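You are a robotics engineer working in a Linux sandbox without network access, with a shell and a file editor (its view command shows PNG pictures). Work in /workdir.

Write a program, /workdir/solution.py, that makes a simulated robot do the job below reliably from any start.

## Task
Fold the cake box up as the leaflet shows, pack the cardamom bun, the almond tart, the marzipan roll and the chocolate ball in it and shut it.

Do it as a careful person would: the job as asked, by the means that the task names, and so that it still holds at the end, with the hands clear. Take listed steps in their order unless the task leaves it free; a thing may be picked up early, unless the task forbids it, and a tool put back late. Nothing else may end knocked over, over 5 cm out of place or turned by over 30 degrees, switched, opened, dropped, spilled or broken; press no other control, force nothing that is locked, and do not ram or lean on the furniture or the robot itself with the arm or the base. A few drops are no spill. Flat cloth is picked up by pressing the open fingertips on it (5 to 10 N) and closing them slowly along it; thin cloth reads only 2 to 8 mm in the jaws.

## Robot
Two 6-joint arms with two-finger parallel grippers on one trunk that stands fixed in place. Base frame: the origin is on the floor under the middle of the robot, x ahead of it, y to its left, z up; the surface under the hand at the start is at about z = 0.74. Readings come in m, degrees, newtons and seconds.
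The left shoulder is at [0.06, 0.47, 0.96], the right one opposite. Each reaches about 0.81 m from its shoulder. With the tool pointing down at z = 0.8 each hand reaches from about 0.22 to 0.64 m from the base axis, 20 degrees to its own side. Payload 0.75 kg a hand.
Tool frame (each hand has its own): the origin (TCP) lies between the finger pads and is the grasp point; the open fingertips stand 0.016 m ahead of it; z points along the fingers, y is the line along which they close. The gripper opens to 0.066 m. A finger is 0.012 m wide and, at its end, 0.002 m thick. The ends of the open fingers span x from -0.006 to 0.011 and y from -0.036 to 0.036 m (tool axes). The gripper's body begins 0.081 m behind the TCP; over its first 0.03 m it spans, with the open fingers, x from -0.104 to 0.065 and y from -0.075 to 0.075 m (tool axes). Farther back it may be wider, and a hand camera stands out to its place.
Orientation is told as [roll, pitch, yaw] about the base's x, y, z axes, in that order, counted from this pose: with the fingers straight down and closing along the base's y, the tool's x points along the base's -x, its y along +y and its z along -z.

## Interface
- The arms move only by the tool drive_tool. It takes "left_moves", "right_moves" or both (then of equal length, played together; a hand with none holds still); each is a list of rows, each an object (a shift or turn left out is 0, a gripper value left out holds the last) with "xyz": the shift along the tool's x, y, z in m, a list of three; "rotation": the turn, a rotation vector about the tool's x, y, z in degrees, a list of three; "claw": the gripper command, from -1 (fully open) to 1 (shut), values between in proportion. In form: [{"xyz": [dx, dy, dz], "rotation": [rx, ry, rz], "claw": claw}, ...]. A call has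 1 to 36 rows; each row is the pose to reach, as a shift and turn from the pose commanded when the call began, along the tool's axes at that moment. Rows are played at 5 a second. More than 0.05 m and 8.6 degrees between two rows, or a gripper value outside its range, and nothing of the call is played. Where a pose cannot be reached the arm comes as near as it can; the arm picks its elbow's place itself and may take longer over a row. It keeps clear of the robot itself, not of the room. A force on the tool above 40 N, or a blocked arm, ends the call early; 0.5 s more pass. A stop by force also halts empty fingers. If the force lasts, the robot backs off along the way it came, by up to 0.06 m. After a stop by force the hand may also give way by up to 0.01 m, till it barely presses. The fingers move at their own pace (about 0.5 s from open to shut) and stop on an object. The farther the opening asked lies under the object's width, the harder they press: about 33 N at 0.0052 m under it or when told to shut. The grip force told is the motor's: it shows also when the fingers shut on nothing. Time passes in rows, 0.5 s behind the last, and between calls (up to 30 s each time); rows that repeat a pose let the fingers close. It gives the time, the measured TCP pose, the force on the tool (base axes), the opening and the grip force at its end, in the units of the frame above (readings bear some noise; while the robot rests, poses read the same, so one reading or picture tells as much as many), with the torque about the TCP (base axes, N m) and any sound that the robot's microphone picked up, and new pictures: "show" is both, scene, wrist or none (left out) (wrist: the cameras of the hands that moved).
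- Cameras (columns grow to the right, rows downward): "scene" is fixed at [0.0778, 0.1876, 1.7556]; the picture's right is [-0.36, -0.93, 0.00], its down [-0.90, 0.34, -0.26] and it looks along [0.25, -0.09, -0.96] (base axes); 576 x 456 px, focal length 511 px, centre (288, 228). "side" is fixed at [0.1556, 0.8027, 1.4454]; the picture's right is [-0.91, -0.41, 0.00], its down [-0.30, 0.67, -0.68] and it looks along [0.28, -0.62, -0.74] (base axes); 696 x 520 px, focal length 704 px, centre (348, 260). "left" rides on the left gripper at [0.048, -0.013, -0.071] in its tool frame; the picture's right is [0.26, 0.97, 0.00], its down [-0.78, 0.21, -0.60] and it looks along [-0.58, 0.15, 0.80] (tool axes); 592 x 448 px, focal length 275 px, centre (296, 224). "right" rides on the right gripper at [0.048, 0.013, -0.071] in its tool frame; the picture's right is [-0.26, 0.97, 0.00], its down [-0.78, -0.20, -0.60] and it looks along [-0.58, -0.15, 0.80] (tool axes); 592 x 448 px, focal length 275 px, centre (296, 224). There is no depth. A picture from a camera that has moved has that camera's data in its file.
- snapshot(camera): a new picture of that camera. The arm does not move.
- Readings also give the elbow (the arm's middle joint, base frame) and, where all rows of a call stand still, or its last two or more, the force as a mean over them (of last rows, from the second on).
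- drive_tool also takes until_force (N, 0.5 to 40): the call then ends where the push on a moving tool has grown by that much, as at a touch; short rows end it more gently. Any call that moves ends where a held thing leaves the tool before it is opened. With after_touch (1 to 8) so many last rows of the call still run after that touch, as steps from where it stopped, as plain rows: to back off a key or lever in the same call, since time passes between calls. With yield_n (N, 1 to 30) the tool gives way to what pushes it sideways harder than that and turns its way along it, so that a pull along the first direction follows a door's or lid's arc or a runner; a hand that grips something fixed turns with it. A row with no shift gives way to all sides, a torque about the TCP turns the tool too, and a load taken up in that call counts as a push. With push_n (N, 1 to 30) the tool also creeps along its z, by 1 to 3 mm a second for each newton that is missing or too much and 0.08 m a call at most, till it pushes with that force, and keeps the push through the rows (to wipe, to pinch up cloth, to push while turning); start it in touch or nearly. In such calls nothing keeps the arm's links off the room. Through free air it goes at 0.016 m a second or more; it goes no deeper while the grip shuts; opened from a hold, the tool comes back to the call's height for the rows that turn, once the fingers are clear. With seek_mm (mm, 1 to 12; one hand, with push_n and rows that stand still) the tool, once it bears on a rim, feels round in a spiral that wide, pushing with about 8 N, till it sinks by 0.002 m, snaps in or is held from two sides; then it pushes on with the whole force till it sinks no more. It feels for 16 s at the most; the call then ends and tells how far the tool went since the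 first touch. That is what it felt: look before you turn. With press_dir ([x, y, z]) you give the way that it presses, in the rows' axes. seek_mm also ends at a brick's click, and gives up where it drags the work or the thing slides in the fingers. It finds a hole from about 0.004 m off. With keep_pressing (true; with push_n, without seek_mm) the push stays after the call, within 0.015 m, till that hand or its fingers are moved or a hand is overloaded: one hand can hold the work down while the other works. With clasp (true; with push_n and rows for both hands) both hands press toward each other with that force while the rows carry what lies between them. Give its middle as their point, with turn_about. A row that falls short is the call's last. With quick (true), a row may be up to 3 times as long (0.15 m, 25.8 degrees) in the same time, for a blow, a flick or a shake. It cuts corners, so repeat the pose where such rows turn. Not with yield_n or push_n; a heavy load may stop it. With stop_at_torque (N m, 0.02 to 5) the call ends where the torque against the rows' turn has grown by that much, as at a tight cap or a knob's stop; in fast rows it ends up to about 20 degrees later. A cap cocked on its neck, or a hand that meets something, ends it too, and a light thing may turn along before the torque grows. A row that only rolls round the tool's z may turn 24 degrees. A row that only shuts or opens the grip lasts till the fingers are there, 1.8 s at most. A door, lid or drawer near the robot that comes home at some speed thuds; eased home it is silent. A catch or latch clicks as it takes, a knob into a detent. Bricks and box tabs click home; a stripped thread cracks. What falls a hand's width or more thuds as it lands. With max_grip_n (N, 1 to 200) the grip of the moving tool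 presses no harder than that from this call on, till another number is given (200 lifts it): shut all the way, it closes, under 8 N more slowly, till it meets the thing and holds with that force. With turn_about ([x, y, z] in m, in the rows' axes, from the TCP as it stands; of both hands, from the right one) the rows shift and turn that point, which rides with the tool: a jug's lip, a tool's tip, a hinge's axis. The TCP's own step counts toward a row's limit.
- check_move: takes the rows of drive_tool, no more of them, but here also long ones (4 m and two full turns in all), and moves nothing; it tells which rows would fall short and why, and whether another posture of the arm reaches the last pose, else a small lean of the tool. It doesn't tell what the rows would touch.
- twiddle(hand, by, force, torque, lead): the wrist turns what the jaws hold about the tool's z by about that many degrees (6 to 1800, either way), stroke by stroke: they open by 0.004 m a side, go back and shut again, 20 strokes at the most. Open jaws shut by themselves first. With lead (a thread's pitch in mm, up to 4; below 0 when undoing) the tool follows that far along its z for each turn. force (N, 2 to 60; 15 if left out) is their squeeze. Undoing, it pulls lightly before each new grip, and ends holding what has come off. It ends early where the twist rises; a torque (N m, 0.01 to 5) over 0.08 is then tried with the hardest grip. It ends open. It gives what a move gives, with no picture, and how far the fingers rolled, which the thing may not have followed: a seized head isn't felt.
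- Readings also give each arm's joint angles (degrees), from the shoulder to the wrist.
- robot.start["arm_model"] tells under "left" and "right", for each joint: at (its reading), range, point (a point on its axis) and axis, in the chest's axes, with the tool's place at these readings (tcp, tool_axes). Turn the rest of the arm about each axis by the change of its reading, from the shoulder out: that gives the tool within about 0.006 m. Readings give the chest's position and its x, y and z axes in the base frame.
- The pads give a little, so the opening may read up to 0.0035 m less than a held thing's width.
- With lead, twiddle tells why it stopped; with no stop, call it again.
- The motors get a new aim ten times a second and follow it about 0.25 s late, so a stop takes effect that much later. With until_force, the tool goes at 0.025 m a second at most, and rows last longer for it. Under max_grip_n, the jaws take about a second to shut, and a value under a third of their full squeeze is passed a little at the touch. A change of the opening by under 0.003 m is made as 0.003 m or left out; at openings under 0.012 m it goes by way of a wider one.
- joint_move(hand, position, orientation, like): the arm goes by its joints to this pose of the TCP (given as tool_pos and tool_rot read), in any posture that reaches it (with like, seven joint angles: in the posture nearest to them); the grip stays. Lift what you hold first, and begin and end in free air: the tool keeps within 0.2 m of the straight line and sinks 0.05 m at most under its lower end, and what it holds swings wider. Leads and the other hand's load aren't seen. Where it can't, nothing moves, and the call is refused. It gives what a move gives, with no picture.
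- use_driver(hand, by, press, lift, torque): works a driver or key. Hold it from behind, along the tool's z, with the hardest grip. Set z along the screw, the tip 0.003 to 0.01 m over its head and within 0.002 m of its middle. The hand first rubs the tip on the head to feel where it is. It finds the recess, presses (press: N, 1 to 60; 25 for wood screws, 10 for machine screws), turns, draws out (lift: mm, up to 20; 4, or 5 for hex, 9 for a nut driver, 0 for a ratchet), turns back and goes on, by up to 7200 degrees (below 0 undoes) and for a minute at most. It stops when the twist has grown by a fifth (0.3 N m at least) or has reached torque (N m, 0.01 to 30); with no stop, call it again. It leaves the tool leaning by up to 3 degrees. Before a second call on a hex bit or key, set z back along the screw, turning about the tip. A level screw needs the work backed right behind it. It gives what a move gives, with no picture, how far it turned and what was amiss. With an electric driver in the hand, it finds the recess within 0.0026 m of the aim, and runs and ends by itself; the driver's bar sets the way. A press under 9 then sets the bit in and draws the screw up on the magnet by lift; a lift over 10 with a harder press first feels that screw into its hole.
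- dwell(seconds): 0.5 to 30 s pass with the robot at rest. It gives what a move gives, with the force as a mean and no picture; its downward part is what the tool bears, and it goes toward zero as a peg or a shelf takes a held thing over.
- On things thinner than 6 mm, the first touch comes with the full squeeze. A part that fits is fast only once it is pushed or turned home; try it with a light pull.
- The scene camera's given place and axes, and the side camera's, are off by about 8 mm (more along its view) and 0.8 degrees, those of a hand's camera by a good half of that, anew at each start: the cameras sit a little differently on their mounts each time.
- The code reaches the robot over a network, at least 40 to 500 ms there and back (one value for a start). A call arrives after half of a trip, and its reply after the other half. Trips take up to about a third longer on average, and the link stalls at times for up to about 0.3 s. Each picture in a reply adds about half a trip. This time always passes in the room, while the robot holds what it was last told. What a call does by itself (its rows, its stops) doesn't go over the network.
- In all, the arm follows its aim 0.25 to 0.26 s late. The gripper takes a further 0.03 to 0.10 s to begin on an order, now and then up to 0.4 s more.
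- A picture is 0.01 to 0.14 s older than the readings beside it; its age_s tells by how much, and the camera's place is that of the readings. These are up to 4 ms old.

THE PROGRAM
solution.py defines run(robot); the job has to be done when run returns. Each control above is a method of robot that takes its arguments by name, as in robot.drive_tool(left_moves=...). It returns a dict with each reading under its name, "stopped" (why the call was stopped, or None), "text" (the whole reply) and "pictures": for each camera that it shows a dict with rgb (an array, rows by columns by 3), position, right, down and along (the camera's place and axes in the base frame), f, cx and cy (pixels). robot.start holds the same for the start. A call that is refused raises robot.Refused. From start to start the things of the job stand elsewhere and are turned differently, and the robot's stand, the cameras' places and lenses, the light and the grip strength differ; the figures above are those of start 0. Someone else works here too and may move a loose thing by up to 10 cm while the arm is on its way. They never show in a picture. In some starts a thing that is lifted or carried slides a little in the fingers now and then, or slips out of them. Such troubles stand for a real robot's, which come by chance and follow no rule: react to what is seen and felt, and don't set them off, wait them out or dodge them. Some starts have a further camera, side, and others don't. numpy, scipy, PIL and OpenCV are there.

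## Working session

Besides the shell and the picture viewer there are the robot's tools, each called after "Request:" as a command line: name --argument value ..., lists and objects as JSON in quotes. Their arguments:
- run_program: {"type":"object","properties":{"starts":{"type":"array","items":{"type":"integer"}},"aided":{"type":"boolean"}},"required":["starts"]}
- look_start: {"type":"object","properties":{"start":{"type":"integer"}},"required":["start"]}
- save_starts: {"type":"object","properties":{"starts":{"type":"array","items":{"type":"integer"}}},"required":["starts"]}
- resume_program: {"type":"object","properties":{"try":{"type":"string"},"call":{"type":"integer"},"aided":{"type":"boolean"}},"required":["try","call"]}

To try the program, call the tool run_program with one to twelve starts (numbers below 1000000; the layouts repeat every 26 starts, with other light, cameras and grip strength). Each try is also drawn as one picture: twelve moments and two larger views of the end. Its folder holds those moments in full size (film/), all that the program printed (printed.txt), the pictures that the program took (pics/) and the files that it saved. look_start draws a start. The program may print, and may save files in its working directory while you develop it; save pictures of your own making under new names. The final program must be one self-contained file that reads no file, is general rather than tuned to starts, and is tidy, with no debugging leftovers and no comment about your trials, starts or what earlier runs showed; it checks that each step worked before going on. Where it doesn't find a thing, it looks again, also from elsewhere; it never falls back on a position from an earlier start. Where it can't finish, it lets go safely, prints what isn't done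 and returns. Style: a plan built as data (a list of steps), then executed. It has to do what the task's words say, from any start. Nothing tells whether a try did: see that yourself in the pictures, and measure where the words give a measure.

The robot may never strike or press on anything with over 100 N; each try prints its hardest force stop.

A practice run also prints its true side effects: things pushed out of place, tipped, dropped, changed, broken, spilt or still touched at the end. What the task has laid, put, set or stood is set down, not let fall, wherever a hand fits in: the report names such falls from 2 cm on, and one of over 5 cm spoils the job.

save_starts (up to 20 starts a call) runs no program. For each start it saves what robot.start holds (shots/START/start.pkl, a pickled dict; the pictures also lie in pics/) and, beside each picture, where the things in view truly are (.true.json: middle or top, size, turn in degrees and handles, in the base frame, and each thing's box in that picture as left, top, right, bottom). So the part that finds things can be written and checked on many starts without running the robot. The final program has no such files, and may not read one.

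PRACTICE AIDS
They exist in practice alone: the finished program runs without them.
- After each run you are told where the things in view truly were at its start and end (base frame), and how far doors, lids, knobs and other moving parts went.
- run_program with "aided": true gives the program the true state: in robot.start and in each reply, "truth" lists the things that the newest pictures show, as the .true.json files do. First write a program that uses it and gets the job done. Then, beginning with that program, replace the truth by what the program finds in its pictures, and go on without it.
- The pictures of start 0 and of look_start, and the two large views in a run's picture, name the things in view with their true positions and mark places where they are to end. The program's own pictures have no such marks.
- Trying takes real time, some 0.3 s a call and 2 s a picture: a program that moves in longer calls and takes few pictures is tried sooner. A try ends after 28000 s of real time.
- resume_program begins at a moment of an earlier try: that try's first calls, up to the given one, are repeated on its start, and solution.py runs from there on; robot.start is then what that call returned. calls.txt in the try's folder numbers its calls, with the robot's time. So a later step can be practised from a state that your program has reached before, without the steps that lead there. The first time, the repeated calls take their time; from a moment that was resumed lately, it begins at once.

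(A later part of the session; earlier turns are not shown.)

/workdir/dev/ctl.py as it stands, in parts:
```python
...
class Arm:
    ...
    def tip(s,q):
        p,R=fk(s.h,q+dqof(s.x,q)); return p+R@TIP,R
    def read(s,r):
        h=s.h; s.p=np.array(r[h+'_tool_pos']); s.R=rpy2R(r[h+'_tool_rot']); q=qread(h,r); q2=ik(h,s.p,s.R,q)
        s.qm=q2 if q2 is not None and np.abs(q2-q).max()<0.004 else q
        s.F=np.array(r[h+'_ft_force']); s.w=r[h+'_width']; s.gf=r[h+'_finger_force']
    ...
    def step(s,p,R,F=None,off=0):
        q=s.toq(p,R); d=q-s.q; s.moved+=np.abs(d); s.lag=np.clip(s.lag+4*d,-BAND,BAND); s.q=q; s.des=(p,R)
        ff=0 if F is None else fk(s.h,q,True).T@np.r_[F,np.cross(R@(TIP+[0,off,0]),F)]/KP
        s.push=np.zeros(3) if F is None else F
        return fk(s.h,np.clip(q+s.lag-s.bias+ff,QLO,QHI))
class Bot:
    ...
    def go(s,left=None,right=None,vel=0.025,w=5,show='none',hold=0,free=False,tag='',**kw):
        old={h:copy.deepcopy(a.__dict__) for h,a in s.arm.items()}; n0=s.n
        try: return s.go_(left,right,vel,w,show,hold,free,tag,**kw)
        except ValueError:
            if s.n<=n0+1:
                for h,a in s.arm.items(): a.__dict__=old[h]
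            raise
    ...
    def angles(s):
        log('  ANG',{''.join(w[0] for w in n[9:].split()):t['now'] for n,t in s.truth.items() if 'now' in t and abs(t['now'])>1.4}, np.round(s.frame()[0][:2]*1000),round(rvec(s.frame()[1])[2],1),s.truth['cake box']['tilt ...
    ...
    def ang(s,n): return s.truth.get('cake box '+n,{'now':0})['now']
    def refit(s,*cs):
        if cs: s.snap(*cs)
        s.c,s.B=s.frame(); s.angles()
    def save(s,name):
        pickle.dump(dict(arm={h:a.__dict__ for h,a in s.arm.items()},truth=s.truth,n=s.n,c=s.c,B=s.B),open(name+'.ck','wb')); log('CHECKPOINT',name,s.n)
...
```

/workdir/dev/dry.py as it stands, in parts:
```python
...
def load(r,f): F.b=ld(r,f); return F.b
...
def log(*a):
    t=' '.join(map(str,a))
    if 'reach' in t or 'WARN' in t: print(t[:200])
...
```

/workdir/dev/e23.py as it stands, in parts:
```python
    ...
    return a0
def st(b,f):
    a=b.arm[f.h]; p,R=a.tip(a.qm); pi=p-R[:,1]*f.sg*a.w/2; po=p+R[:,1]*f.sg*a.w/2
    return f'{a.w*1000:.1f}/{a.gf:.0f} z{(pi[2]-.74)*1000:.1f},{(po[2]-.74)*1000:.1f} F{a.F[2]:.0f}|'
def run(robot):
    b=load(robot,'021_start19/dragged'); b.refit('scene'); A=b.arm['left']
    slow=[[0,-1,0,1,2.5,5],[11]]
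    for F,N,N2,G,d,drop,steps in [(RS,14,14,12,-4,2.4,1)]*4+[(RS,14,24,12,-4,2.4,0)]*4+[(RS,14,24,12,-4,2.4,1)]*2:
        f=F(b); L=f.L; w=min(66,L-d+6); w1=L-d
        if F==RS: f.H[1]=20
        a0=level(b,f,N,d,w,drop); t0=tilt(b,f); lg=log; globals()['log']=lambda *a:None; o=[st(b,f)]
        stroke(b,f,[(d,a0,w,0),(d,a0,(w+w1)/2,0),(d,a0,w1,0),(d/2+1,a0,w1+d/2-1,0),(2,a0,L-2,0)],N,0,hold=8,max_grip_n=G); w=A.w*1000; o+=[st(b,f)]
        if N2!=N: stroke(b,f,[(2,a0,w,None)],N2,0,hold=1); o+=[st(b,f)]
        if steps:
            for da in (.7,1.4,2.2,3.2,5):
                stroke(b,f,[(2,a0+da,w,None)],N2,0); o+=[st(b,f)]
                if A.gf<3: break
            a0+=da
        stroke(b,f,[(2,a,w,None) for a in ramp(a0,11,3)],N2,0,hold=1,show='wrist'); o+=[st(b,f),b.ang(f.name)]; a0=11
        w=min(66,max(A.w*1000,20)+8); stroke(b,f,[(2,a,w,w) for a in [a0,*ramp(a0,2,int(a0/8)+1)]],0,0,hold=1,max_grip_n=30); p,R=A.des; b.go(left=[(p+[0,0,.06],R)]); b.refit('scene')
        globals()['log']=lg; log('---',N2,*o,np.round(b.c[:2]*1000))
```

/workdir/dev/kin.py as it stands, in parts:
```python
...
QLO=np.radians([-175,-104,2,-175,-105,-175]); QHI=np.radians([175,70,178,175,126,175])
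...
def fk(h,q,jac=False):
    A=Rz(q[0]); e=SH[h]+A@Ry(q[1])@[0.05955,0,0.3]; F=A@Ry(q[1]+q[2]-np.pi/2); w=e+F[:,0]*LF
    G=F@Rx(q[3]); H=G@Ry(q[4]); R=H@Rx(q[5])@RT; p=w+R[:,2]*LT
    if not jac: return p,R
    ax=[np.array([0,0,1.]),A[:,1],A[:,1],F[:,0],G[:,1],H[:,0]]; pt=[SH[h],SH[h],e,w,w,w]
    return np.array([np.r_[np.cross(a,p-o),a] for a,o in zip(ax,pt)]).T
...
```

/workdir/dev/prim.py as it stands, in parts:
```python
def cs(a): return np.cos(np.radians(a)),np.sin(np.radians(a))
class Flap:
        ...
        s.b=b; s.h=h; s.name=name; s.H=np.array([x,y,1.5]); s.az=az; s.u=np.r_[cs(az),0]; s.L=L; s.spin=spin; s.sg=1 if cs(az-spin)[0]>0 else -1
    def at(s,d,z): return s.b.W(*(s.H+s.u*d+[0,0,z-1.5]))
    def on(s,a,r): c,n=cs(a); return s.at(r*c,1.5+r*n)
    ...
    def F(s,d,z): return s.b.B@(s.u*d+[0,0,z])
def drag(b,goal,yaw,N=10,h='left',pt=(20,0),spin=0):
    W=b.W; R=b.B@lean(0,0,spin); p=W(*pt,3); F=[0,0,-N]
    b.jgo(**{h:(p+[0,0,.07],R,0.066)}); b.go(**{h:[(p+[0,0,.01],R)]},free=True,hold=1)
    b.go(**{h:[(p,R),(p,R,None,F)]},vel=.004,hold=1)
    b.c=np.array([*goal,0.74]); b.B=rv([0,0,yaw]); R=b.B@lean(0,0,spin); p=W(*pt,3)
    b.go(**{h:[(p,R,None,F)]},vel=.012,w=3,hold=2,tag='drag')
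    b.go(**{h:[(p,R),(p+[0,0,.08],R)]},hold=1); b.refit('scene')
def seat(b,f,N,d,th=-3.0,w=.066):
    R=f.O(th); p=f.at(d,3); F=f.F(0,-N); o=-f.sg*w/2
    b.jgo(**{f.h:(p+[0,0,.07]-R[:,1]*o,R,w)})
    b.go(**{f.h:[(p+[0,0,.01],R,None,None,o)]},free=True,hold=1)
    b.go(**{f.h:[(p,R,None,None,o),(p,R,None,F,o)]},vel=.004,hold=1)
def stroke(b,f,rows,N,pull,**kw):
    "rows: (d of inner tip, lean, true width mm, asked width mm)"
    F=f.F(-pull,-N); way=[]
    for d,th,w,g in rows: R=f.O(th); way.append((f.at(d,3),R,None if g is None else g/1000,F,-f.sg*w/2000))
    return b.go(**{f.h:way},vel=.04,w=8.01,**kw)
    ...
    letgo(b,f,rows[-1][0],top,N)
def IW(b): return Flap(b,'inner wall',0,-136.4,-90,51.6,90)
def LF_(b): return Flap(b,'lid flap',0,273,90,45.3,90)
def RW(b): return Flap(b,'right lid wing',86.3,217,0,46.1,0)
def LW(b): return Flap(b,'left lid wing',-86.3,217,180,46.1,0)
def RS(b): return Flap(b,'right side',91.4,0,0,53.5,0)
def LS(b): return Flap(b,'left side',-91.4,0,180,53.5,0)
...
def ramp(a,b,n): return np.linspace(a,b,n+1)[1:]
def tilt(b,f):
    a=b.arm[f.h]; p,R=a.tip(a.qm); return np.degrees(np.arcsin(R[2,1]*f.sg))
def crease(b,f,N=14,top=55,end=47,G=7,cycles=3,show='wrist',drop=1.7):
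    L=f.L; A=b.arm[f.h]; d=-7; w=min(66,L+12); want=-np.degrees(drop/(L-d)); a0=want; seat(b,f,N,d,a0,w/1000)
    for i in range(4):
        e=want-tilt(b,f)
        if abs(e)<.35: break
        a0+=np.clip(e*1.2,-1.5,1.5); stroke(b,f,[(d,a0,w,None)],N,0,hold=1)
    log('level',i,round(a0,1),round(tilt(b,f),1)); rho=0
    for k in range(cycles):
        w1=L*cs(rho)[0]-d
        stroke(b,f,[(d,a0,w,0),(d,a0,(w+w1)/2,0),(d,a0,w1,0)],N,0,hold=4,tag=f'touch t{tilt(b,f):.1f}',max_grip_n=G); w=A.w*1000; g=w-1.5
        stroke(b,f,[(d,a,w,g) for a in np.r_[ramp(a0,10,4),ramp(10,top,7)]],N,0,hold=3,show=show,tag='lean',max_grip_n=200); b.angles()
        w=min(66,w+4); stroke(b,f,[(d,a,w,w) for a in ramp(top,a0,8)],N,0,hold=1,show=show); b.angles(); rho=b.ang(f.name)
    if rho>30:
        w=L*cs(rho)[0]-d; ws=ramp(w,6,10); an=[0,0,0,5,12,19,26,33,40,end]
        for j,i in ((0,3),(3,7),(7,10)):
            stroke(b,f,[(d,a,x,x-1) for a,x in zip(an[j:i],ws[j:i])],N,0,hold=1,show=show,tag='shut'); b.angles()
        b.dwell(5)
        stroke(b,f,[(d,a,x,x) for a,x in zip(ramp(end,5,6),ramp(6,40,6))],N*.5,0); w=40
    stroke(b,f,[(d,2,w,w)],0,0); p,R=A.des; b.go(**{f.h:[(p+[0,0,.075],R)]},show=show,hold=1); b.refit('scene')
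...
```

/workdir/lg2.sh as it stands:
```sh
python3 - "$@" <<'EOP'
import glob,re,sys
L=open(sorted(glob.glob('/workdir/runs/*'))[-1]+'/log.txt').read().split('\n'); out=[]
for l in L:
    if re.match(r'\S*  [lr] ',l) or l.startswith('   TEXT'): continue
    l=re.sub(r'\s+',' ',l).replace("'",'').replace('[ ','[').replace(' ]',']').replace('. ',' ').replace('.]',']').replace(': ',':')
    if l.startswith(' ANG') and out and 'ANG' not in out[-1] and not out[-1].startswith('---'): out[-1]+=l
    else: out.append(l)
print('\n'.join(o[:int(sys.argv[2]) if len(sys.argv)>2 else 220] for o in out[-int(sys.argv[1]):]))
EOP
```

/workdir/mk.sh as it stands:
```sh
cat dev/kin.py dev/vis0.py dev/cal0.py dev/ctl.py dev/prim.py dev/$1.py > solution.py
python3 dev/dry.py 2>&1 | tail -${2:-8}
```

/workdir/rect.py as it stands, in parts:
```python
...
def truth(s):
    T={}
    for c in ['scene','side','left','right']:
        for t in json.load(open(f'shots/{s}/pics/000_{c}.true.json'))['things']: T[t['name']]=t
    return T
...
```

```bash
cd /workdir; ./lg2.sh 40 280
```

```text
 ANG {} [384 138] 0.9 
--- 14 66.0/0 z2.3,-0.4 F21| 56.5/11 z2.4,0.4 F16| 56.5/11 z2.3,0.3 F21| 51.2/11 z2.3,1.8 F9| 50.3/11 z2.4,2.5 F8| 50.3/11 z2.1,2.9 F8| 50.1/11 z2.5,4.8 F6| 49.9/11 z2.9,11.8 F6| 12.4 [383 138]
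--- 14 63.4/1 z2.2,-0.6 F16| 54.3/11 z2.2,-0.0 F16| 54.3/11 z2.2,0.2 F17| 49.9/10 z2.2,1.5 F6| 49.9/11 z2.3,1.9 F7| 49.9/10 z2.5,2.8 F7| 49.9/10 z2.4,4.4 F5| 49.9/10 z3.2,12.4 F4| 13.5 [381 137]
--- 14 64.3/2 z2.0,-0.4 F20| 55.8/11 z2.3,0.3 F17| 55.9/11 z2.1,0.5 F20| 50.3/8 z2.3,2.0 F7| 49.9/10 z2.2,2.5 F7| 49.9/10 z2.2,3.1 F7| 49.9/10 z2.6,5.3 F6| 27.1/0 z3.6,8.5 F1| 0.0 [381 138]
--- 14 65.0/2 z2.2,-0.4 F22| 56.3/11 z2.2,0.0 F16| 56.1/11 z2.2,0.2 F20| 54.8/10 z2.1,1.4 F8| 53.2/9 z2.6,2.7 F9| 49.9/11 z2.3,3.5 F4| 49.8/11 z2.6,5.1 F5| 49.8/10 z2.9,11.9 F6| 12.6 [380 138]
--- 24 64.0/1 z2.2,-0.2 F17| 54.0/12 z2.2,-0.2 F16| 53.9/11 z2.1,-0.3 F27| 52.8/11 z2.5,11.8 F13| 13.3 [378 137]
--- 24 64.0/1 z2.2,-0.4 F15| 54.0/11 z2.1,0.1 F16| 54.0/11 z2.0,-0.0 F26| 52.6/10 z2.7,12.0 F13| 13.0 [374 138]
--- 24 64.0/1 z2.2,-0.4 F15| 52.4/11 z2.2,-0.1 F16| 52.2/11 z2.1,-0.2 F28| 50.4/11 z2.8,11.9 F12| 12.5 [370 138]
--- 24 63.8/1 z2.2,-0.2 F16| 56.3/10 z2.1,-0.1 F16| 56.3/10 z2.1,-0.2 F26| 55.6/10 z2.6,12.5 F12| 13.6 [369 138]
--- 24 64.2/1 z2.2,-0.4 F17| 54.4/12 z2.1,-0.6 F18| 54.4/11 z2.0,-0.5 F31| 54.4/11 z2.2,0.9 F20| 54.3/10 z2.2,1.8 F17| 54.3/10 z2.3,2.1 F16| 54.1/11 z2.3,3.1 F16| 54.1/10 z2.4,4.7 F15| 52.6/10 z2.7,12.0 F12| 13.1 [367 137]
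--- 24 64.0/2 z2.3,-0.5 F18| 54.1/11 z2.4,0.1 F17| 54.1/11 z2.2,0.1 F27| 54.1/11 z2.3,1.1 F19| 54.1/11 z2.4,1.6 F14| 54.1/10 z2.3,2.5 F15| 54.0/10 z2.3,3.1 F13| 54.0/10 z2.4,5.1 F13| 52.6/11 z2.7,12.2 F12| 13.4 [365 137]
```

```bash
cd /workdir
python3 - <<'E'
import re
s=open('dev/ctl.py').read()
s=s.replace("""        return fk(s.h,np.clip(q+s.lag-s.bias+ff,QLO,QHI))""","""        k=np.ones(6); k[1:3]=max(.4,1+min(0,s.push[2])/36)
        return fk(s.h,np.clip(q+s.lag*k-s.bias+ff,QLO,QHI))""")
open('dev/ctl.py','w').write(s)
p=open('dev/prim.py').read()
p=p[:p.index('def crease(')]
p+='''
def st(b,f):
    a=b.arm[f.h]; p,R=a.tip(a.qm); pi=p-R[:,1]*f.sg*a.w/2
    return f'{a.w*1000:.1f}/{a.gf:.0f} z{(pi[2]-.74)*1000:.1f} t{tilt(b,f):.0f} F{a.F[2]:.0f}'
class quiet:
    def __enter__(s): global log; s.l=log; log=lambda *a:s.l(*a) if a[0] in('STOP','---') else None
    def __exit__(s,*a): global log; log=s.l
def level(b,f,N,d,w,drop):
    want=-np.degrees(drop/(f.L-d)); a0=want; seat(b,f,N,d,a0,w/1000)
    for i in range(4):
        e=want-tilt(b,f)
        if abs(e)<.3: break
        a0+=np.clip(e*1.2,-1.5,1.5); stroke(b,f,[(d,a0,w,None)],N,0,hold=1)
    return a0
def leave(b,f,d,th,w,N):
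    ws=np.linspace(w,66,max(3,int(th/7)+2))[1:]
    stroke(b,f,[(d,th,ws[0],ws[0])]+[(d,a,x,x) for a,x in zip(ramp(th,0,len(ws)),ws)],N*.6,0,max_grip_n=200)
    p,R=b.arm[f.h].des; b.go(**{f.h:[(p,R),(p+[0,0,.07],R)]},show='wrist',hold=1); b.refit('scene')
def first(b,f,N=20,G=11,top=54,d=-3):
    A=b.arm[f.h]; L=f.L; w=min(66,L-d+7); w1=L-d
    a0=level(b,f,15,d,w,2.4)
    stroke(b,f,[(d,a0,w,0),(d,a0,(w+w1)/2,0),(d,a0,w1,0)],N,0,hold=5,max_grip_n=G); w=A.w*1000; o=[st(b,f)]; d+=w1-w
    for a,c in ((a0,20),(20,top)):
        stroke(b,f,[(d,x,w,None) for x in ramp(a,c,5)],N,0,hold=2,show='wrist'); o+=['|',st(b,f),b.ang(f.name)]
        if A.w*1000<L-8: break
    leave(b,f,d,c,A.w*1000,N); log('---',f.name,*o,'=>',b.ang(f.name),np.round(b.c[:2]*1000)); return b.ang(f.name)>8
def again(b,f,N=20,G=9,top=49,Dm=22,wait=3):
    A=b.arm[f.h]; L=f.L; rho=b.ang(f.name); D=min(Dm,61-L*cs(rho)[0]); seat(b,f,N,-D,0)
    w=D+L*cs(rho)[0]; stroke(b,f,[(-D,0,x,0) for x in ramp(66,w,3)],N,0,hold=4,max_grip_n=G,show='wrist'); o=[round(D),st(b,f),b.ang(f.name)]
    e=np.sqrt(max(0,L*L-(A.w*1000-D+1)**2))
    def wid(t): c,s=cs(t); return D*c+np.sqrt(max(4,L*L-(e+D*s)**2))
    for a,c in ((0,top/2),(top/2,top)):
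        stroke(b,f,[(-D,t,wid(t),None) for t in ramp(a,c,8)],N,0,hold=2,show='wrist'); o+=['|',round(wid(c)),st(b,f),b.ang(f.name)]
    stroke(b,f,[(-D,top,A.w*1000,None)],N,0,hold=wait*5,show='wrist'); o+=['|',st(b,f),b.ang(f.name)]
    leave(b,f,-D,top,A.w*1000,N); log('---','  ',*o,'=>',b.ang(f.name),np.round(b.c[:2]*1000))
def crease(b,f,goal=68):
    with quiet():
        for i in range(3):
            if b.ang(f.name)>8 or first(b,f): break
        for i in range(4):
            if 8<b.ang(f.name)<goal: again(b,f)
'''
open('dev/prim.py','w').write(p)
E
cat > dev/e24.py <<'E'
def run(robot):
    b=load(robot,'021_start19/dragged'); b.refit('scene')
    for f in (RS(b),LF_(b),RW(b)):
        if 'wing' in f.name: f.H[1]=197
        crease(b,f); b.angles()
    b.save('three')
E
./mk.sh e24; cat dev/dry.py
```

```text
dry ok 130 s
"dry run of solution.py on a perfect arm: python3 dev/dry.py  (catches reach errors and typos)"
import os,sys,tempfile,numpy as np
src=open('/workdir/solution.py').read(); os.chdir(tempfile.mkdtemp()); G={}; exec(compile(src,'solution.py','exec'),G)
class Fake:
    t=0
    def rd(s,**k):
        b=s.b; r={'time_s':round(s.t,1),'text':'','stopped':None,'pictures':{c:{'rgb':np.zeros((4,4,3),'u1')} for c in ('scene','side','left','right')}}
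        for h,a in b.arm.items():
            p,R=G['fk'](h,a.q); q=np.degrees(a.q*G['SG'][h])
            r.update({h+'_tool_pos':p,h+'_tool_rot':G['Rot'].from_matrix(R@G['R0'].T).as_euler('xyz',degrees=True),h+'_joint angles':[q[0],q[1],0,*q[2:]],h+'_ft_force':[0,0,0],h+'_width':s.w.get(h,.066),h+'_finger_force':0})
        return r
    w={}
    def drive_tool(s,**k):
        for h in ('left','right'):
            for row in k.get(h+'_moves',[]):
                if 'claw' in row: s.w[h]=(1-row['claw'])*.033
        s.t+=.2*len(k.get('left_moves') or k.get('right_moves'))+.9; return s.rd()
    def check_move(s,**k): return {'text':''}
    def snapshot(s,**k): return s.rd()
    def dwell(s,seconds): s.t+=seconds; return s.rd()
F=Fake(); ld=G['load']
def load(r,f): F.b=ld(r,f); return F.b
G['load']=load; lg=G['log']
def log(*a):
    t=' '.join(map(str,a))
    if 'reach' in t or 'WARN' in t: print(t[:200])
G['log']=log
st=G['Arm'].step; seen=set()
def step(s,p,R,F_=None,off=0):
    r=st(s,p,R,F_,off); q=np.degrees(s.q); k=(s.h,tuple(np.round(p*30)))
    m=[n for n,c in (('q2',q[1]>67),('q5',abs(q[4])<10),('q4',abs(q[3])>165),('q6',abs(q[5])>168),('q3',q[2]<22)) if c]
    if m and k not in seen: seen.add(k); print('near limit',m,s.h,np.round(p,3),np.round(q))
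    return r
G['Arm'].step=step
G['run'](F); print('dry ok',round(F.t),'s')
```

Request:
resume_program --try "021_start19" --call 33 --aided true

```text
start 19: the program ran to its end; ended at 323 s after 198 calls; force stops 2, the hardest at 47 N; side effects: none; picture: runs/035_start19/film.png
truly, at the start (base frame, m): cake box middle [0.314, 0.13, 0.741], turned -5.0 degrees; cardamom bun middle [0.374, -0.297, 0.757], turned 47.0 degrees; cake box inside top [0.314, 0.132, 0.743], turned -5.0 degrees; almond tart middle [0.364, -0.173, 0.757], turned 131.0 degrees; marzipan roll middle [0.304, -0.236, 0.756], turned 142.0 degrees; chocolate ball middle [0.433, -0.238, 0.759], turned 47.0 degrees; cake box front wall middle [0.305, 0.027, 0.741], turned to -0.0 degrees (shut 90.0, open 0.0); cake box wall top middle [0.303, -0.002, 0.741], turned to -0.0 degrees (shut 90.0, open 0.0); cake box right front ear middle [0.423, 0.018, 0.741], turned to -0.0 degrees (shut 90.0, open 0.0); cake box right side middle [0.432, 0.12, 0.741], turned to -0.0 degrees (shut 90.0, open 0.0); cake box inner wall middle [0.3, -0.032, 0.741], turned to -0.0 degrees (shut 90.0, open 0.0); cake box left front ear middle [0.188, 0.038, 0.741], turned to -0.0 degrees (shut 90.0, open 0.0); cake box back wall middle [0.323, 0.233, 0.741], turned to -0.0 degrees (shut 90.0, open 0.0); cake box left side middle [0.196, 0.14, 0.741], turned to -0.0 degrees (shut 90.0, open 0.0); cake box right back ear middle [0.44, 0.223, 0.741], turned to 0.0 degrees (shut 90.0, open 0.0); cake tray middle [0.367, -0.235, 0.745], turned 47.0 degrees
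truly, at the end (base frame, m): cake box middle [0.329, 0.132, 0.742], turned 13.0 degrees; cardamom bun middle [0.374, -0.297, 0.757], turned 47.0 degrees; cake box inside top [0.329, 0.134, 0.743], turned 13.0 degrees; almond tart middle [0.364, -0.173, 0.757], turned 131.0 degrees; marzipan roll middle [0.304, -0.236, 0.756], turned 142.0 degrees; chocolate ball middle [0.433, -0.238, 0.759], turned 47.0 degrees; cake box right lid wing middle [0.371, 0.352, 0.761], turned to 75.7 degrees (shut 90.0, open 0.0); cake box right back ear middle [0.42, 0.259, 0.742], turned to 0.1 degrees (shut 90.0, open 0.0); cake box lid middle [0.282, 0.328, 0.741], turned to 0.0 degrees (shut 90.0, open 0.0); cake box lid flap middle [0.266, 0.397, 0.764], turned to 90.8 degrees (shut 90.0, open 0.0); cake box back wall middle [0.305, 0.233, 0.742], turned to -0.0 degrees (shut 90.0, open 0.0); cake box right side middle [0.444, 0.159, 0.742], turned to 0.1 degrees (shut 90.0, open 0.0); cake box left lid wing middle [0.177, 0.306, 0.742], turned to 0.1 degrees (shut 90.0, open 0.0); cake tray middle [0.367, -0.235, 0.745], turned 47.0 degrees; cake box left back ear middle [0.191, 0.204, 0.742], turned to 0.1 degrees (shut 90.0, open 0.0); cake box leaflet middle [0.643, 0.17, 0.873], turned -82.0 degrees
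truly, parts that move: cake box front wall turns from 90 (shut) to 0 (open) degrees: -0 at the start, -0 to 0.1 on the way, 0 at the end; cake box wall top turns from 90 (shut) to 0 (open) degrees: -0 at the start, -0 to -0 on the way, 0 at the end; cake box right front ear turns from 90 (shut) to 0 (open) degrees: -0 at the start, -0 to 0.7 on the way, 0.7 at the end; cake box right side turns from 90 (shut) to 0 (open) degrees: -0 at the start, -0 to 0.9 on the way, 0.1 at the end; cake box inner wall turns from 90 (shut) to 0 (open) degrees: -0 at the start, -0 to -0 on the way, 0 at the end; cake box left front ear turns from 90 (shut) to 0 (open) degrees: -0 at the start, -0 to -0 on the way, -0 at the end; cake box back wall turns from 90 (shut) to 0 (open) degrees: -0 at the start, -0.2 to -0 on the way, -0 at the end; cake box left side turns from 90 (shut) to 0 (open) degrees: -0 at the start, -0 to 0.2 on the way, 0.2 at the end
```

```bash
cd /workdir; ./lg2.sh 40 280
```

```text
 ANG {} [384 138] 0.9 
--- right side 56.7/11 z2.4 t-1 F15 | 30.4/0 z3.0 t18 F11 0.0 => 0.0 [381 139]
--- right side 56.3/11 z2.1 t-2 F16 | 27.8/0 z2.7 t18 F16 0.1 => 0.1 [378 139]
--- right side 55.8/11 z2.2 t-2 F16 | 31.3/0 z2.9 t18 F12 0.1 => 0.1 [374 139]
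 ANG {} [374 139] -1.0 
--- lid flap 48.0/11 z2.0 t-2 F18 | 46.8/10 z2.8 t19 F18 22.8 | 0.0/22 z2.7 t48 F10 6.0 => 6.0 [371 137]
STOP stopped in row 2 (left hand):the force on the tool passed its limit at 47 N (the readings are from after the stop); the commanded pose is now the measured one
--- lid flap 46.9/9 z2.0 t-2 F18 | 42.6/11 z2.7 t19 F17 28.4 | 41.8/11 z3.3 t50 F34 58.7 => 26.9 [381 136]
STOP stopped in row 1 (left hand):the force on the tool passed its limit at 43 N (the readings are from after the stop); the commanded pose is now the measured one
STOP stopped in row 5 (left hand):the held thing left the tool; the commanded pose is now the measured one
--- 21 59.5/8 z2.1 t0 F22 27.4 | 53 50.1/8 z3.0 t23 F20 65.1 | 40 18.4/0 z3.7 t43 F22 137.9 | 9.3/15 z2.8 t45 F35 157.8 => 91.0 [378 137]
 ANG {lf:91.0} [378 137] 1.6 
--- right lid wing 49.3/10 z2.1 t-2 F19 | 48.0/9 z2.7 t19 F10 25.5 | 3.4/0 z3.5 t49 F10 10.1 => 10.1 [375 140]
--- 16 63.8/8 z2.1 t0 F19 10.8 | 60 54.8/3 z3.2 t24 F6 40.1 | 55 0.0/0 z3.9 t44 F5 18.8 | 0.0/0 z2.7 t47 F23 18.8 => 18.8 [367 139]
--- 17 60.6/8 z2.1 t-0 F17 18.9 | 57 40.0/7 z3.8 t23 F5 41.2 | 49 39.8/8 z4.0 t46 F21 64.2 | 39.8/8 z3.9 t47 F24 65.1 => 34.8 [355 138]
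--- 22 59.4/7 z2.1 t0 F18 35.3 | 50 33.6/8 z4.3 t23 F7 59.2 | 33 32.4/8 z4.1 t47 F26 84.6 | 20.8/0 z3.5 t46 F15 105.0 => 56.9 [343 134]
--- 22 41.5/4 z2.3 t0 F12 63.1 | 22 10.3/1 z3.8 t23 F5 102.9 | 16 2.7/12 z3.3 t46 F26 129.2 | 2.5/12 z3.3 t47 F34 130.4 => 75.7 [329 132]
 ANG {lf:90.8, rlw:75.7} [329 132] 13.3 
CHECKPOINT three 231
```

```bash
cd /workdir
python3 - <<'E'
s=open('dev/ctl.py').read()
s=s.replace("max(.4,1+min(0,s.push[2])/36)","max(.2,1+min(0,s.push[2])/28)")
open('dev/ctl.py','w').write(s)
p=open('dev/prim.py').read()
p=p.replace("def first(b,f,N=20,G=11,top=54,d=-3):","def first(b,f,N=24,G=8,top=48,d=0):")
p=p.replace("for x in ramp(a,c,5)],N,0,hold=2","for x in ramp(a,c,8)],N,0,hold=2")
p=p.replace("def again(b,f,N=20,G=9,top=49,Dm=22,wait=3):","def again(b,f,N=24,G=8,top=46,Dm=22,wait=3):")
p=p.replace("D=min(Dm,61-L*cs(rho)[0]); seat(b,f,N,-D,0)","D=min(Dm,61-L*cs(rho)[0],rho*.6); D=3 if 'side' in f.name and rho>42 else D; seat(b,f,N,-D,0)")
p=p.replace("if 8<b.ang(f.name)<goal: again(b,f)","if 8<b.ang(f.name)<goal: again(b,f,wait=6 if b.ang(f.name)>40 else 2)")
p=p.replace("def IW(b): return Flap(b,'inner wall',0,-136.4,-90,51.6,90)","def IW(b): return Flap(b,'inner wall',0,-129.7,-90,58.3,90)")
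p=p.replace("def RW(b): return Flap(b,'right lid wing',86.3,217","def RW(b): return Flap(b,'right lid wing',86.3,200").replace("-86.3,217","-86.3,200")
p=p.replace("b.ang(f.name)","f.ang()").replace("    def at(s,d,z):","    def ang(s): return round(s.b.ang(s.name)+(s.b.ang('wall top') if s.name=='inner wall' else 0),1)\n    def at(s,d,z):")
open('dev/prim.py','w').write(p)
d=open('dev/dry.py').read()
d=d.replace("G['run'](F)","""def wrap(n):
    o=G[n]
    def g(b,f,*a,**k):
        o(b,f,*a,**k); t=b.truth.setdefault('cake box '+f.name,{'now':0}); t['now']+=24; return True
    G[n]=g
for n in ('first','again'):
    if n in G: wrap(n)
G['run'](F)""")
d=d.replace("def load(r,f): F.b=ld(r,f); return F.b","def load(r,f):\n    F.b=ld(r,f); F.b.frame=lambda:(F.b.c,F.b.B); return F.b")
open('dev/dry.py','w').write(d)
E
cat > dev/e25.py <<'E'
def run(robot):
    b=load(robot,'035_start19/three'); b.refit('scene')
    drag(b,(.34,.19),0); crease(b,RS(b)); b.angles()
    drag(b,(.40,.2),0)
    for f in (LS(b),LW(b),IW(b)):
        if abs(b.c[0]-.4)>.008: drag(b,(.40,.2),0)
        crease(b,f); b.angles()
    b.save('six')
E
./mk.sh e25; grep -n CHECK runs/035_start19/log.txt; tail -3 runs/035_start19/calls.txt | cut -c1-200
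```

```text
  File "/workdir/dev/dry.py", line 31, in step
    r=st(s,p,R,F_,off); q=np.degrees(s.q); k=(s.h,tuple(np.round(p*30)))
  File "solution.py", line 175, in step
    q=s.toq(p,R); d=q-s.q; s.moved+=np.abs(d); s.lag=np.clip(s.lag+4*d,-BAND,BAND); s.q=q; s.des=(p,R)
  File "solution.py", line 172, in toq
    if q is None or (q<QLO).any() or (q>QHI).any(): raise ValueError(f'{s.h} out of reach {p} {None if q is None else np.degrees(q)}')
                                                    ^^^^^^^^^^^^^^^^^^^^^^^^^^^^^^^^^^^^^^^^^^^^^^^^^^^^^^^^^^^^^^^^^^^^^^^^^^^^^^^^^^
ValueError: left out of reach [ 0.4   -0.021  0.743] [-55.3322  70.4448  28.1895   0.3889  81.2663 -55.6964]
19:CHECKPOINT three 231
229 320.6 s check_move
230 322.4 s drive_tool
231 322.8 s snapshot
```

```bash
cd /workdir; python3 dev/dry.py 2>&1 | grep -A1 solution.py | cut -c1-150; grep -n "^def IW" solution.py
```

```text
  File "solution.py", line 417, in run
    crease(b,f); b.angles()
--
  File "solution.py", line 408, in crease
    if f.ang()>8 or first(b,f): break
--
  File "solution.py", line 395, in first
    leave(b,f,d,c,A.w*1000,N); log('---',f.name,*o,'=>',f.ang(),np.round(b.c[:2]*1000)); return f.ang()>8
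--
  File "solution.py", line 386, in leave
    stroke(b,f,[(d,th,ws[0],ws[0])]+[(d,a,x,x) for a,x in zip(ramp(th,0,len(ws)),ws)],N*.6,0,max_grip_n=200)
--
  File "solution.py", line 335, in stroke
    return b.go(**{f.h:way},vel=.04,w=8.01,**kw)
--
  File "solution.py", line 201, in go
    try: return s.go_(left,right,vel,w,show,hold,free,tag,**kw)
--
  File "solution.py", line 211, in go_
    a.off=P[h][-1][4]; P[h]=[a.step(p,R,F,o)+(g,) for p,R,g,F,o in P[h]]
--
  File "solution.py", line 175, in step
    q=s.toq(p,R); d=q-s.q; s.moved+=np.abs(d); s.lag=np.clip(s.lag+4*d,-BAND,BAND); s.q=q; s.des=(p,R)
  File "solution.py", line 172, in toq
    if q is None or (q<QLO).any() or (q>QHI).any(): raise ValueError(f'{s.h} out of reach {p} {None if q is None else np.degrees(q)}')
352:def IW(b): return Flap(b,'inner wall',0,-129.7,-90,58.3,90)
```

```bash
cd /workdir; sed -i 's/d+=w1-w$/d+=np.clip(w1-w-1,-5,5)/' dev/prim.py; ./mk.sh e25
```

```text
dry ok 266 s
```

Request:
resume_program --try "035_start19" --call 231 --aided true

```text
start 19: the program ran to its end; ended at 614 s after 265 calls; force stops 8, the hardest at 47 N; side effects: none; picture: runs/036_start19/film.png
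truly, at the start (base frame, m): cake box middle [0.314, 0.13, 0.741], turned -5.0 degrees; cardamom bun middle [0.374, -0.297, 0.757], turned 47.0 degrees; cake box inside top [0.314, 0.132, 0.743], turned -5.0 degrees; almond tart middle [0.364, -0.173, 0.757], turned 131.0 degrees; marzipan roll middle [0.304, -0.236, 0.756], turned 142.0 degrees; chocolate ball middle [0.433, -0.238, 0.759], turned 47.0 degrees; cake box front wall middle [0.305, 0.027, 0.741], turned to -0.0 degrees (shut 90.0, open 0.0); cake box wall top middle [0.303, -0.002, 0.741], turned to -0.0 degrees (shut 90.0, open 0.0); cake box right front ear middle [0.423, 0.018, 0.741], turned to -0.0 degrees (shut 90.0, open 0.0); cake box right side middle [0.432, 0.12, 0.741], turned to -0.0 degrees (shut 90.0, open 0.0); cake box inner wall middle [0.3, -0.032, 0.741], turned to -0.0 degrees (shut 90.0, open 0.0); cake box left front ear middle [0.188, 0.038, 0.741], turned to -0.0 degrees (shut 90.0, open 0.0); cake box back wall middle [0.323, 0.233, 0.741], turned to -0.0 degrees (shut 90.0, open 0.0); cake box left side middle [0.196, 0.14, 0.741], turned to -0.0 degrees (shut 90.0, open 0.0); cake box right back ear middle [0.44, 0.223, 0.741], turned to 0.0 degrees (shut 90.0, open 0.0); cake tray middle [0.367, -0.235, 0.745], turned 47.0 degrees
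truly, at the end (base frame, m): cake box middle [0.406, 0.206, 0.742], turned 4.0 degrees; cardamom bun middle [0.374, -0.297, 0.757], turned 47.0 degrees; cake box inside top [0.406, 0.207, 0.743], turned 4.0 degrees; almond tart middle [0.364, -0.173, 0.757], turned 131.0 degrees; marzipan roll middle [0.304, -0.236, 0.756], turned 142.0 degrees; chocolate ball middle [0.433, -0.238, 0.759], turned 47.0 degrees; cake box inner wall middle [0.417, 0.044, 0.743], turned to 2.4 degrees (shut 90.0, open 0.0); cake box wall top middle [0.415, 0.073, 0.742], turned to 0.4 degrees (shut 90.0, open 0.0); cake box front wall middle [0.413, 0.103, 0.742], turned to -0.0 degrees (shut 90.0, open 0.0); cake box right front ear middle [0.531, 0.112, 0.742], turned to 0.5 degrees (shut 90.0, open 0.0); cake box left front ear middle [0.296, 0.095, 0.742], turned to 0.4 degrees (shut 90.0, open 0.0); cake box right side middle [0.524, 0.214, 0.742], turned to 0.1 degrees (shut 90.0, open 0.0); cake box left side middle [0.288, 0.197, 0.742], turned to 0.0 degrees (shut 90.0, open 0.0); cake tray middle [0.367, -0.235, 0.745], turned 47.0 degrees; cake box leaflet middle [0.657, 0.17, 0.873], turned -83.0 degrees; cake box back wall middle [0.399, 0.309, 0.741], turned to 0.0 degrees (shut 90.0, open 0.0)
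truly, parts that move: cake box front wall turns from 90 (shut) to 0 (open) degrees: -0 at the start, -0.1 to 0.1 on the way, -0 at the end; cake box wall top turns from 90 (shut) to 0 (open) degrees: -0 at the start, -0 to 11.7 on the way, 0.4 at the end; cake box right front ear turns from 90 (shut) to 0 (open) degrees: -0 at the start, -0 to 0.7 on the way, 0.5 at the end; cake box right side turns from 90 (shut) to 0 (open) degrees: -0 at the start, -0 to 0.9 on the way, 0.1 at the end; cake box inner wall turns from 90 (shut) to 0 (open) degrees: -0 at the start, -0.3 to 11.6 on the way, 2.4 at the end; cake box left front ear turns from 90 (shut) to 0 (open) degrees: -0 at the start, -0 to 0.6 on the way, 0.4 at the end; cake box back wall turns from 90 (shut) to 0 (open) degrees: -0 at the start, -0.2 to -0 on the way, 0 at the end; cake box left side turns from 90 (shut) to 0 (open) degrees: -0 at the start, -0 to 0.6 on the way, 0 at the end
```

```bash
cd /workdir; ./lg2.sh 40 280
```

```text
 ANG {lf:90.8, rlw:75.7} [329 132] 13.3 
240 drag l 332.4 [17.2 -4.1 2.9] e [-2.8 -4.1 -0.1] [-0.3 0.1 -0.4] F [8 -12 2] w 0.0658 0.1 ANG {lf:90.8, rlw:75.7} [339 169] 12.6 
--- right side 52.9/7 z2.3 t-1 F24 | 22.5/0 z2.7 t18 F19 0.8 => 0.8 [336 170]
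--- right side 52.0/7 z2.2 t-1 F23 | 22.9/0 z2.9 t18 F18 0.0 => 0.1 [332 174]
--- right side 53.1/5 z2.4 t-2 F24 | 13.9/0 z2.9 t18 F16 0.0 => 0.1 [327 176]
 ANG {lf:90.8, rlw:75.6} [327 176] 6.4 
298 drag l 394.4 [13.4 -2.4 3] e [-6.6 -2.4 -0] [0.3 0.8 -0.5] F [-14 5 11] w 0.0653 0.0 ANG {lf:90.8, rlw:75.6} [391 189] 7.9 
309 drag l 404.9 [13 -3 3] e [-7 -3 -0] [0 0.8 -0.4] F [-12 2 12] w 0.0653 0.1 ANG {lf:90.8, rlw:75.6} [396 191] 7.7 
--- left side 52.9/8 z2.9 t-1 F15 | 23.4/0 z2.9 t18 F12 0.5 => 0.5 [397 190]
--- left side 53.2/6 z2.9 t-2 F18 | 23.8/0 z3.2 t18 F13 0.5 => 0.5 [398 192]
--- left side 52.8/5 z2.7 t-2 F18 | 27.1/0 z2.9 t18 F12 0.0 => 0.0 [403 194]
 ANG {lf:90.8, rlw:75.6} [403 194] 7.7 
STOP stopped in row 4 (left hand):the force on the tool passed its limit at 40 N (the readings are from after the stop); the commanded pose is now the measured one
--- left lid wing 44.2/7 z2.4 t-3 F11 | 43.0/7 z2.6 t20 F26 23.2 | 42.8/5 z3.2 t29 F6 31.5 => 11.5 [398 193]
STOP stopped in row 5 (left hand):the force on the tool passed its limit at 40 N (the readings are from after the stop); the commanded pose is now the measured one
STOP stopped in row 3 (left hand):the force on the tool passed its limit at 46 N (the readings are from after the stop); the commanded pose is now the measured one
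--- 7 51.7/7 z2.3 t0 F16 11.5 | 52 49.6/5 z2.6 t22 F25 37.5 | 50 48.3/5 z3.3 t30 F6 46.6 | 47.7/3 z3.6 t34 F6 50.8 => 23.7 [397 193]
STOP stopped in row 5 (left hand):the force on the tool passed its limit at 40 N (the readings are from after the stop); the commanded pose is now the measured one
STOP stopped in row 3 (left hand):the force on the tool passed its limit at 43 N (the readings are from after the stop); the commanded pose is now the measured one
--- 14 55.9/8 z2.4 t0 F18 23.6 | 53 50.8/5 z2.8 t22 F30 54.7 | 47 47.5/4 z3.4 t30 F6 66.2 | 46.2/0 z3.6 t34 F5 71.7 => 37.2 [396 195]
STOP stopped in row 2 (left hand):the force on the tool passed its limit at 46 N (the readings are from after the stop); the commanded pose is now the measured one
--- 22 56.9/5 z2.6 t0 F16 38.8 | 47 31.0/1 z3.0 t21 F12 96.1 | 26 2.2/11 z3.0 t43 F31 132.7 | 2.2/11 z3.5 t43 F2 132.1 => 73.9 [404 193]
 ANG {lf:90.6, llw:73.9, rlw:75.4} [404 193] 5.1 
--- inner wall 58.0/7 z2.1 t-1 F27 | 57.1/5 z2.9 t19 F20 22.3 | 0.0/22 z3.3 t42 F13 0.4 => 0.4 [404 198]
--- inner wall 57.0/6 z2.3 t-1 F23 | 56.1/7 z2.7 t19 F18 21.7 | 0.0/0 z3.4 t42 F14 0.1 => 0.4 [404 202]
--- inner wall 58.5/6 z2.3 t-2 F23 | 57.4/6 z2.9 t19 F16 23.3 | 16.6/0 z3.9 t43 F16 2.8 => 2.8 [406 206]
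 ANG {iw:2.4, lf:90.6, llw:73.9, rlw:75.4} [406 206] 4.0 
CHECKPOINT six 496
```

```bash
cd /workdir
cat > dev/e26.py <<'E'
def st(b,f):
    a=b.arm[f.h]; p,R=a.tip(a.qm); pi=p-R[:,1]*f.sg*a.w/2; po=p+R[:,1]*f.sg*a.w/2
    return f'{a.w*1000:.1f}/{a.gf:.0f} z{(pi[2]-.74)*1000:.1f},{(po[2]-.74)*1000:.1f} F{a.F[2]:.0f}|'
def run(robot):
    b=load(robot,'021_start19/dragged'); b.refit('scene'); A=b.arm['left']
    slow=[.8,1.6,2.5,4,6,9,13]; fast=[13]
    for N,G,d,drop,re,steps,n in [(24,8,0,2.4,0,slow,1)]*2+[(24,8,0,2.4,0,fast,5)]*2+[(24,8,0,2.4,1,fast,5)]*3+[(24,13,0,2.4,1,fast,5)]*3+[(24,13,0,2.4,0,fast,2)]*2:
      with quiet():
        f=RS(b); L=f.L; w=min(66,L-d+7); w1=L-d
        a0=level(b,f,15,d,w,drop); o=[st(b,f)]
        stroke(b,f,[(d,a0,w,0),(d,a0,(w+w1)/2,0),(d,a0,w1,0)],N,0,hold=5,max_grip_n=G); w=A.w*1000; o+=[st(b,f)]
        if re:
            for i in range(3):
                if tilt(b,f)<-2.5: break
                a0-=.8; stroke(b,f,[(d,a0,w,None)],N,0,hold=1)
            o+=[i,st(b,f)]
        a=a0
        for da in steps:
            stroke(b,f,[(d,x,w,None) for x in ramp(a,-2+da if da>5 else a0+da,n)],N,0,show='wrist' if da==13 else 'none'); a=-2+da if da>5 else a0+da; o+=[st(b,f)]
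            if A.gf<2: break
        o+=[b.ang(f.name) if A.gf>=2 else 'LOST']
        w=min(66,max(A.w*1000,20)+8); stroke(b,f,[(d,x,w,w) for x in [a,*ramp(a,2,2)]],0,0,hold=1,max_grip_n=30); p,R=A.des; b.go(left=[(p+[0,0,.06],R)]); b.refit('scene')
        log('---',G,re,n,*o)
E
./mk.sh e26
```

```text
dry ok 153 s
```

Request:
resume_program --try "021_start19" --call 33 --aided true

```text
start 19: the program ran to its end; ended at 308 s after 251 calls; force stops 0; side effects: none; picture: runs/037_start19/film.png
truly, at the start (base frame, m): cake box middle [0.314, 0.13, 0.741], turned -5.0 degrees; cardamom bun middle [0.374, -0.297, 0.757], turned 47.0 degrees; cake box inside top [0.314, 0.132, 0.743], turned -5.0 degrees; almond tart middle [0.364, -0.173, 0.757], turned 131.0 degrees; marzipan roll middle [0.304, -0.236, 0.756], turned 142.0 degrees; chocolate ball middle [0.433, -0.238, 0.759], turned 47.0 degrees; cake box front wall middle [0.305, 0.027, 0.741], turned to -0.0 degrees (shut 90.0, open 0.0); cake box wall top middle [0.303, -0.002, 0.741], turned to -0.0 degrees (shut 90.0, open 0.0); cake box right front ear middle [0.423, 0.018, 0.741], turned to -0.0 degrees (shut 90.0, open 0.0); cake box right side middle [0.432, 0.12, 0.741], turned to -0.0 degrees (shut 90.0, open 0.0); cake box inner wall middle [0.3, -0.032, 0.741], turned to -0.0 degrees (shut 90.0, open 0.0); cake box left front ear middle [0.188, 0.038, 0.741], turned to -0.0 degrees (shut 90.0, open 0.0); cake box back wall middle [0.323, 0.233, 0.741], turned to -0.0 degrees (shut 90.0, open 0.0); cake box left side middle [0.196, 0.14, 0.741], turned to -0.0 degrees (shut 90.0, open 0.0); cake box right back ear middle [0.44, 0.223, 0.741], turned to 0.0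 degrees (shut 90.0, open 0.0); cake tray middle [0.367, -0.235, 0.745], turned 47.0 degrees
truly, at the end (base frame, m): cake box middle [0.352, 0.128, 0.742], turned 10.0 degrees; cardamom bun middle [0.374, -0.297, 0.757], turned 47.0 degrees; cake box inside top [0.351, 0.129, 0.743], turned 10.0 degrees; almond tart middle [0.364, -0.173, 0.757], turned 131.0 degrees; marzipan roll middle [0.304, -0.236, 0.756], turned 142.0 degrees; chocolate ball middle [0.433, -0.238, 0.759], turned 47.0 degrees; cake box right side middle [0.468, 0.147, 0.742], turned to 0.1 degrees (shut 90.0, open 0.0); cake box right front ear middle [0.485, 0.046, 0.742], turned to 0.1 degrees (shut 90.0, open 0.0); cake box right back ear middle [0.451, 0.248, 0.742], turned to 0.3 degrees (shut 90.0, open 0.0); cake box leaflet middle [0.643, 0.17, 0.873], turned -82.0 degrees; cake box front wall middle [0.369, 0.026, 0.742], turned to 0.1 degrees (shut 90.0, open 0.0); cake box back wall middle [0.335, 0.229, 0.742], turned to -0.0 degrees (shut 90.0, open 0.0); cake box wall top middle [0.374, -0.004, 0.742], turned to -0.0 degrees (shut 90.0, open 0.0); cake box inner wall middle [0.378, -0.033, 0.742], turned to -0.0 degrees (shut 90.0, open 0.0); cake box right lid wing middle [0.424, 0.347, 0.742], turned to 0.1 degrees (shut 90.0, open 0.0); cake tray middle [0.367, -0.235, 0.745], turned 47.0 degrees
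truly, parts that move: cake box front wall turns from 90 (shut) to 0 (open) degrees: -0 at the start, -0 to 0.1 on the way, 0.1 at the end; cake box wall top turns from 90 (shut) to 0 (open) degrees: -0 at the start, -0 to -0 on the way, -0 at the end; cake box right front ear turns from 90 (shut) to 0 (open) degrees: -0 at the start, -0 to 0.1 on the way, 0.1 at the end; cake box right side turns from 90 (shut) to 0 (open) degrees: -0 at the start, -0 to 13.5 on the way, 0.1 at the end; cake box inner wall turns from 90 (shut) to 0 (open) degrees: -0 at the start, -0 to -0 on the way, -0 at the end; cake box left front ear turns from 90 (shut) to 0 (open) degrees: -0 at the start, -0 to -0 on the way, -0 at the end; cake box back wall turns from 90 (shut) to 0 (open) degrees: -0 at the start, -0 to -0 on the way, -0 at the end; cake box left side turns from 90 (shut) to 0 (open) degrees: -0 at the start, -0 to 0.2 on the way, 0.2 at the end
```

```bash
cd /workdir; ./lg2.sh 40 280
```

```text
 ANG {} [384 138] 0.9 
--- 8 0 1 61.6/2 z2.3,-0.4 F18| 53.6/8 z2.4,1.0 F21| 53.6/8 z2.4,1.5 F22| 53.4/7 z2.2,1.9 F22| 53.4/7 z2.3,2.6 F20| 53.2/7 z2.2,4.2 F20| 53.2/7 z2.4,6.2 F18| 50.5/0 z2.5,8.2 F18| LOST
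--- 8 0 1 61.9/2 z2.3,-0.3 F18| 53.2/6 z2.3,0.9 F20| 53.2/5 z2.3,1.4 F21| 53.1/5 z2.2,2.2 F22| 53.1/4 z2.2,2.7 F19| 52.9/5 z2.2,4.0 F19| 52.8/8 z2.4,6.0 F17| 34.7/3 z2.5,6.0 F24| 21.7/2 z2.4,5.8 F21| LOST
--- 8 0 5 61.6/3 z2.0,-0.5 F18| 53.1/6 z2.2,0.5 F21| 52.6/5 z2.7,12.1 F18| 12.4
--- 8 0 5 60.4/0 z2.2,-0.6 F14| 51.7/5 z1.9,0.0 F21| 51.2/7 z2.3,11.3 F15| 12.3
--- 8 1 5 59.5/1 z2.0,-0.5 F15| 51.4/5 z1.7,-0.1 F21| 2 50.8/7 z2.1,-0.6 F20| 50.3/5 z2.8,11.9 F16| 13.0
--- 8 1 5 61.2/0 z2.2,-0.3 F13| 51.9/7 z2.2,0.4 F22| 2 51.3/5 z1.9,-0.7 F20| 50.7/8 z2.3,11.5 F17| 12.5
--- 8 1 5 58.9/1 z1.9,-0.7 F13| 51.0/6 z1.7,-0.1 F20| 2 50.1/7 z2.0,-0.7 F18| 49.9/6 z2.7,11.7 F17| 13.0
--- 13 1 5 61.1/1 z2.1,-0.7 F14| 52.6/10 z2.2,0.2 F23| 2 50.3/11 z2.1,-0.4 F19| 49.9/11 z3.0,12.2 F17| 13.4
--- 13 1 5 61.8/2 z2.2,-0.3 F17| 52.4/11 z2.3,0.8 F23| 2 49.6/14 z2.0,-0.7 F20| 49.3/13 z3.0,11.9 F18| 13.2
--- 13 1 5 60.4/1 z2.0,-0.4 F11| 51.3/11 z1.8,0.4 F18| 2 49.8/14 z1.8,-0.5 F19| 49.6/13 z2.9,11.8 F16| 12.7
--- 13 0 2 60.9/0 z2.3,-0.2 F14| 52.0/13 z2.1,0.4 F20| 51.2/11 z2.3,11.4 F16| 12.3
--- 13 0 2 59.2/1 z2.0,-0.4 F12| 51.3/11 z1.9,0.5 F19| 50.3/11 z2.8,12.1 F17| 13.0
```

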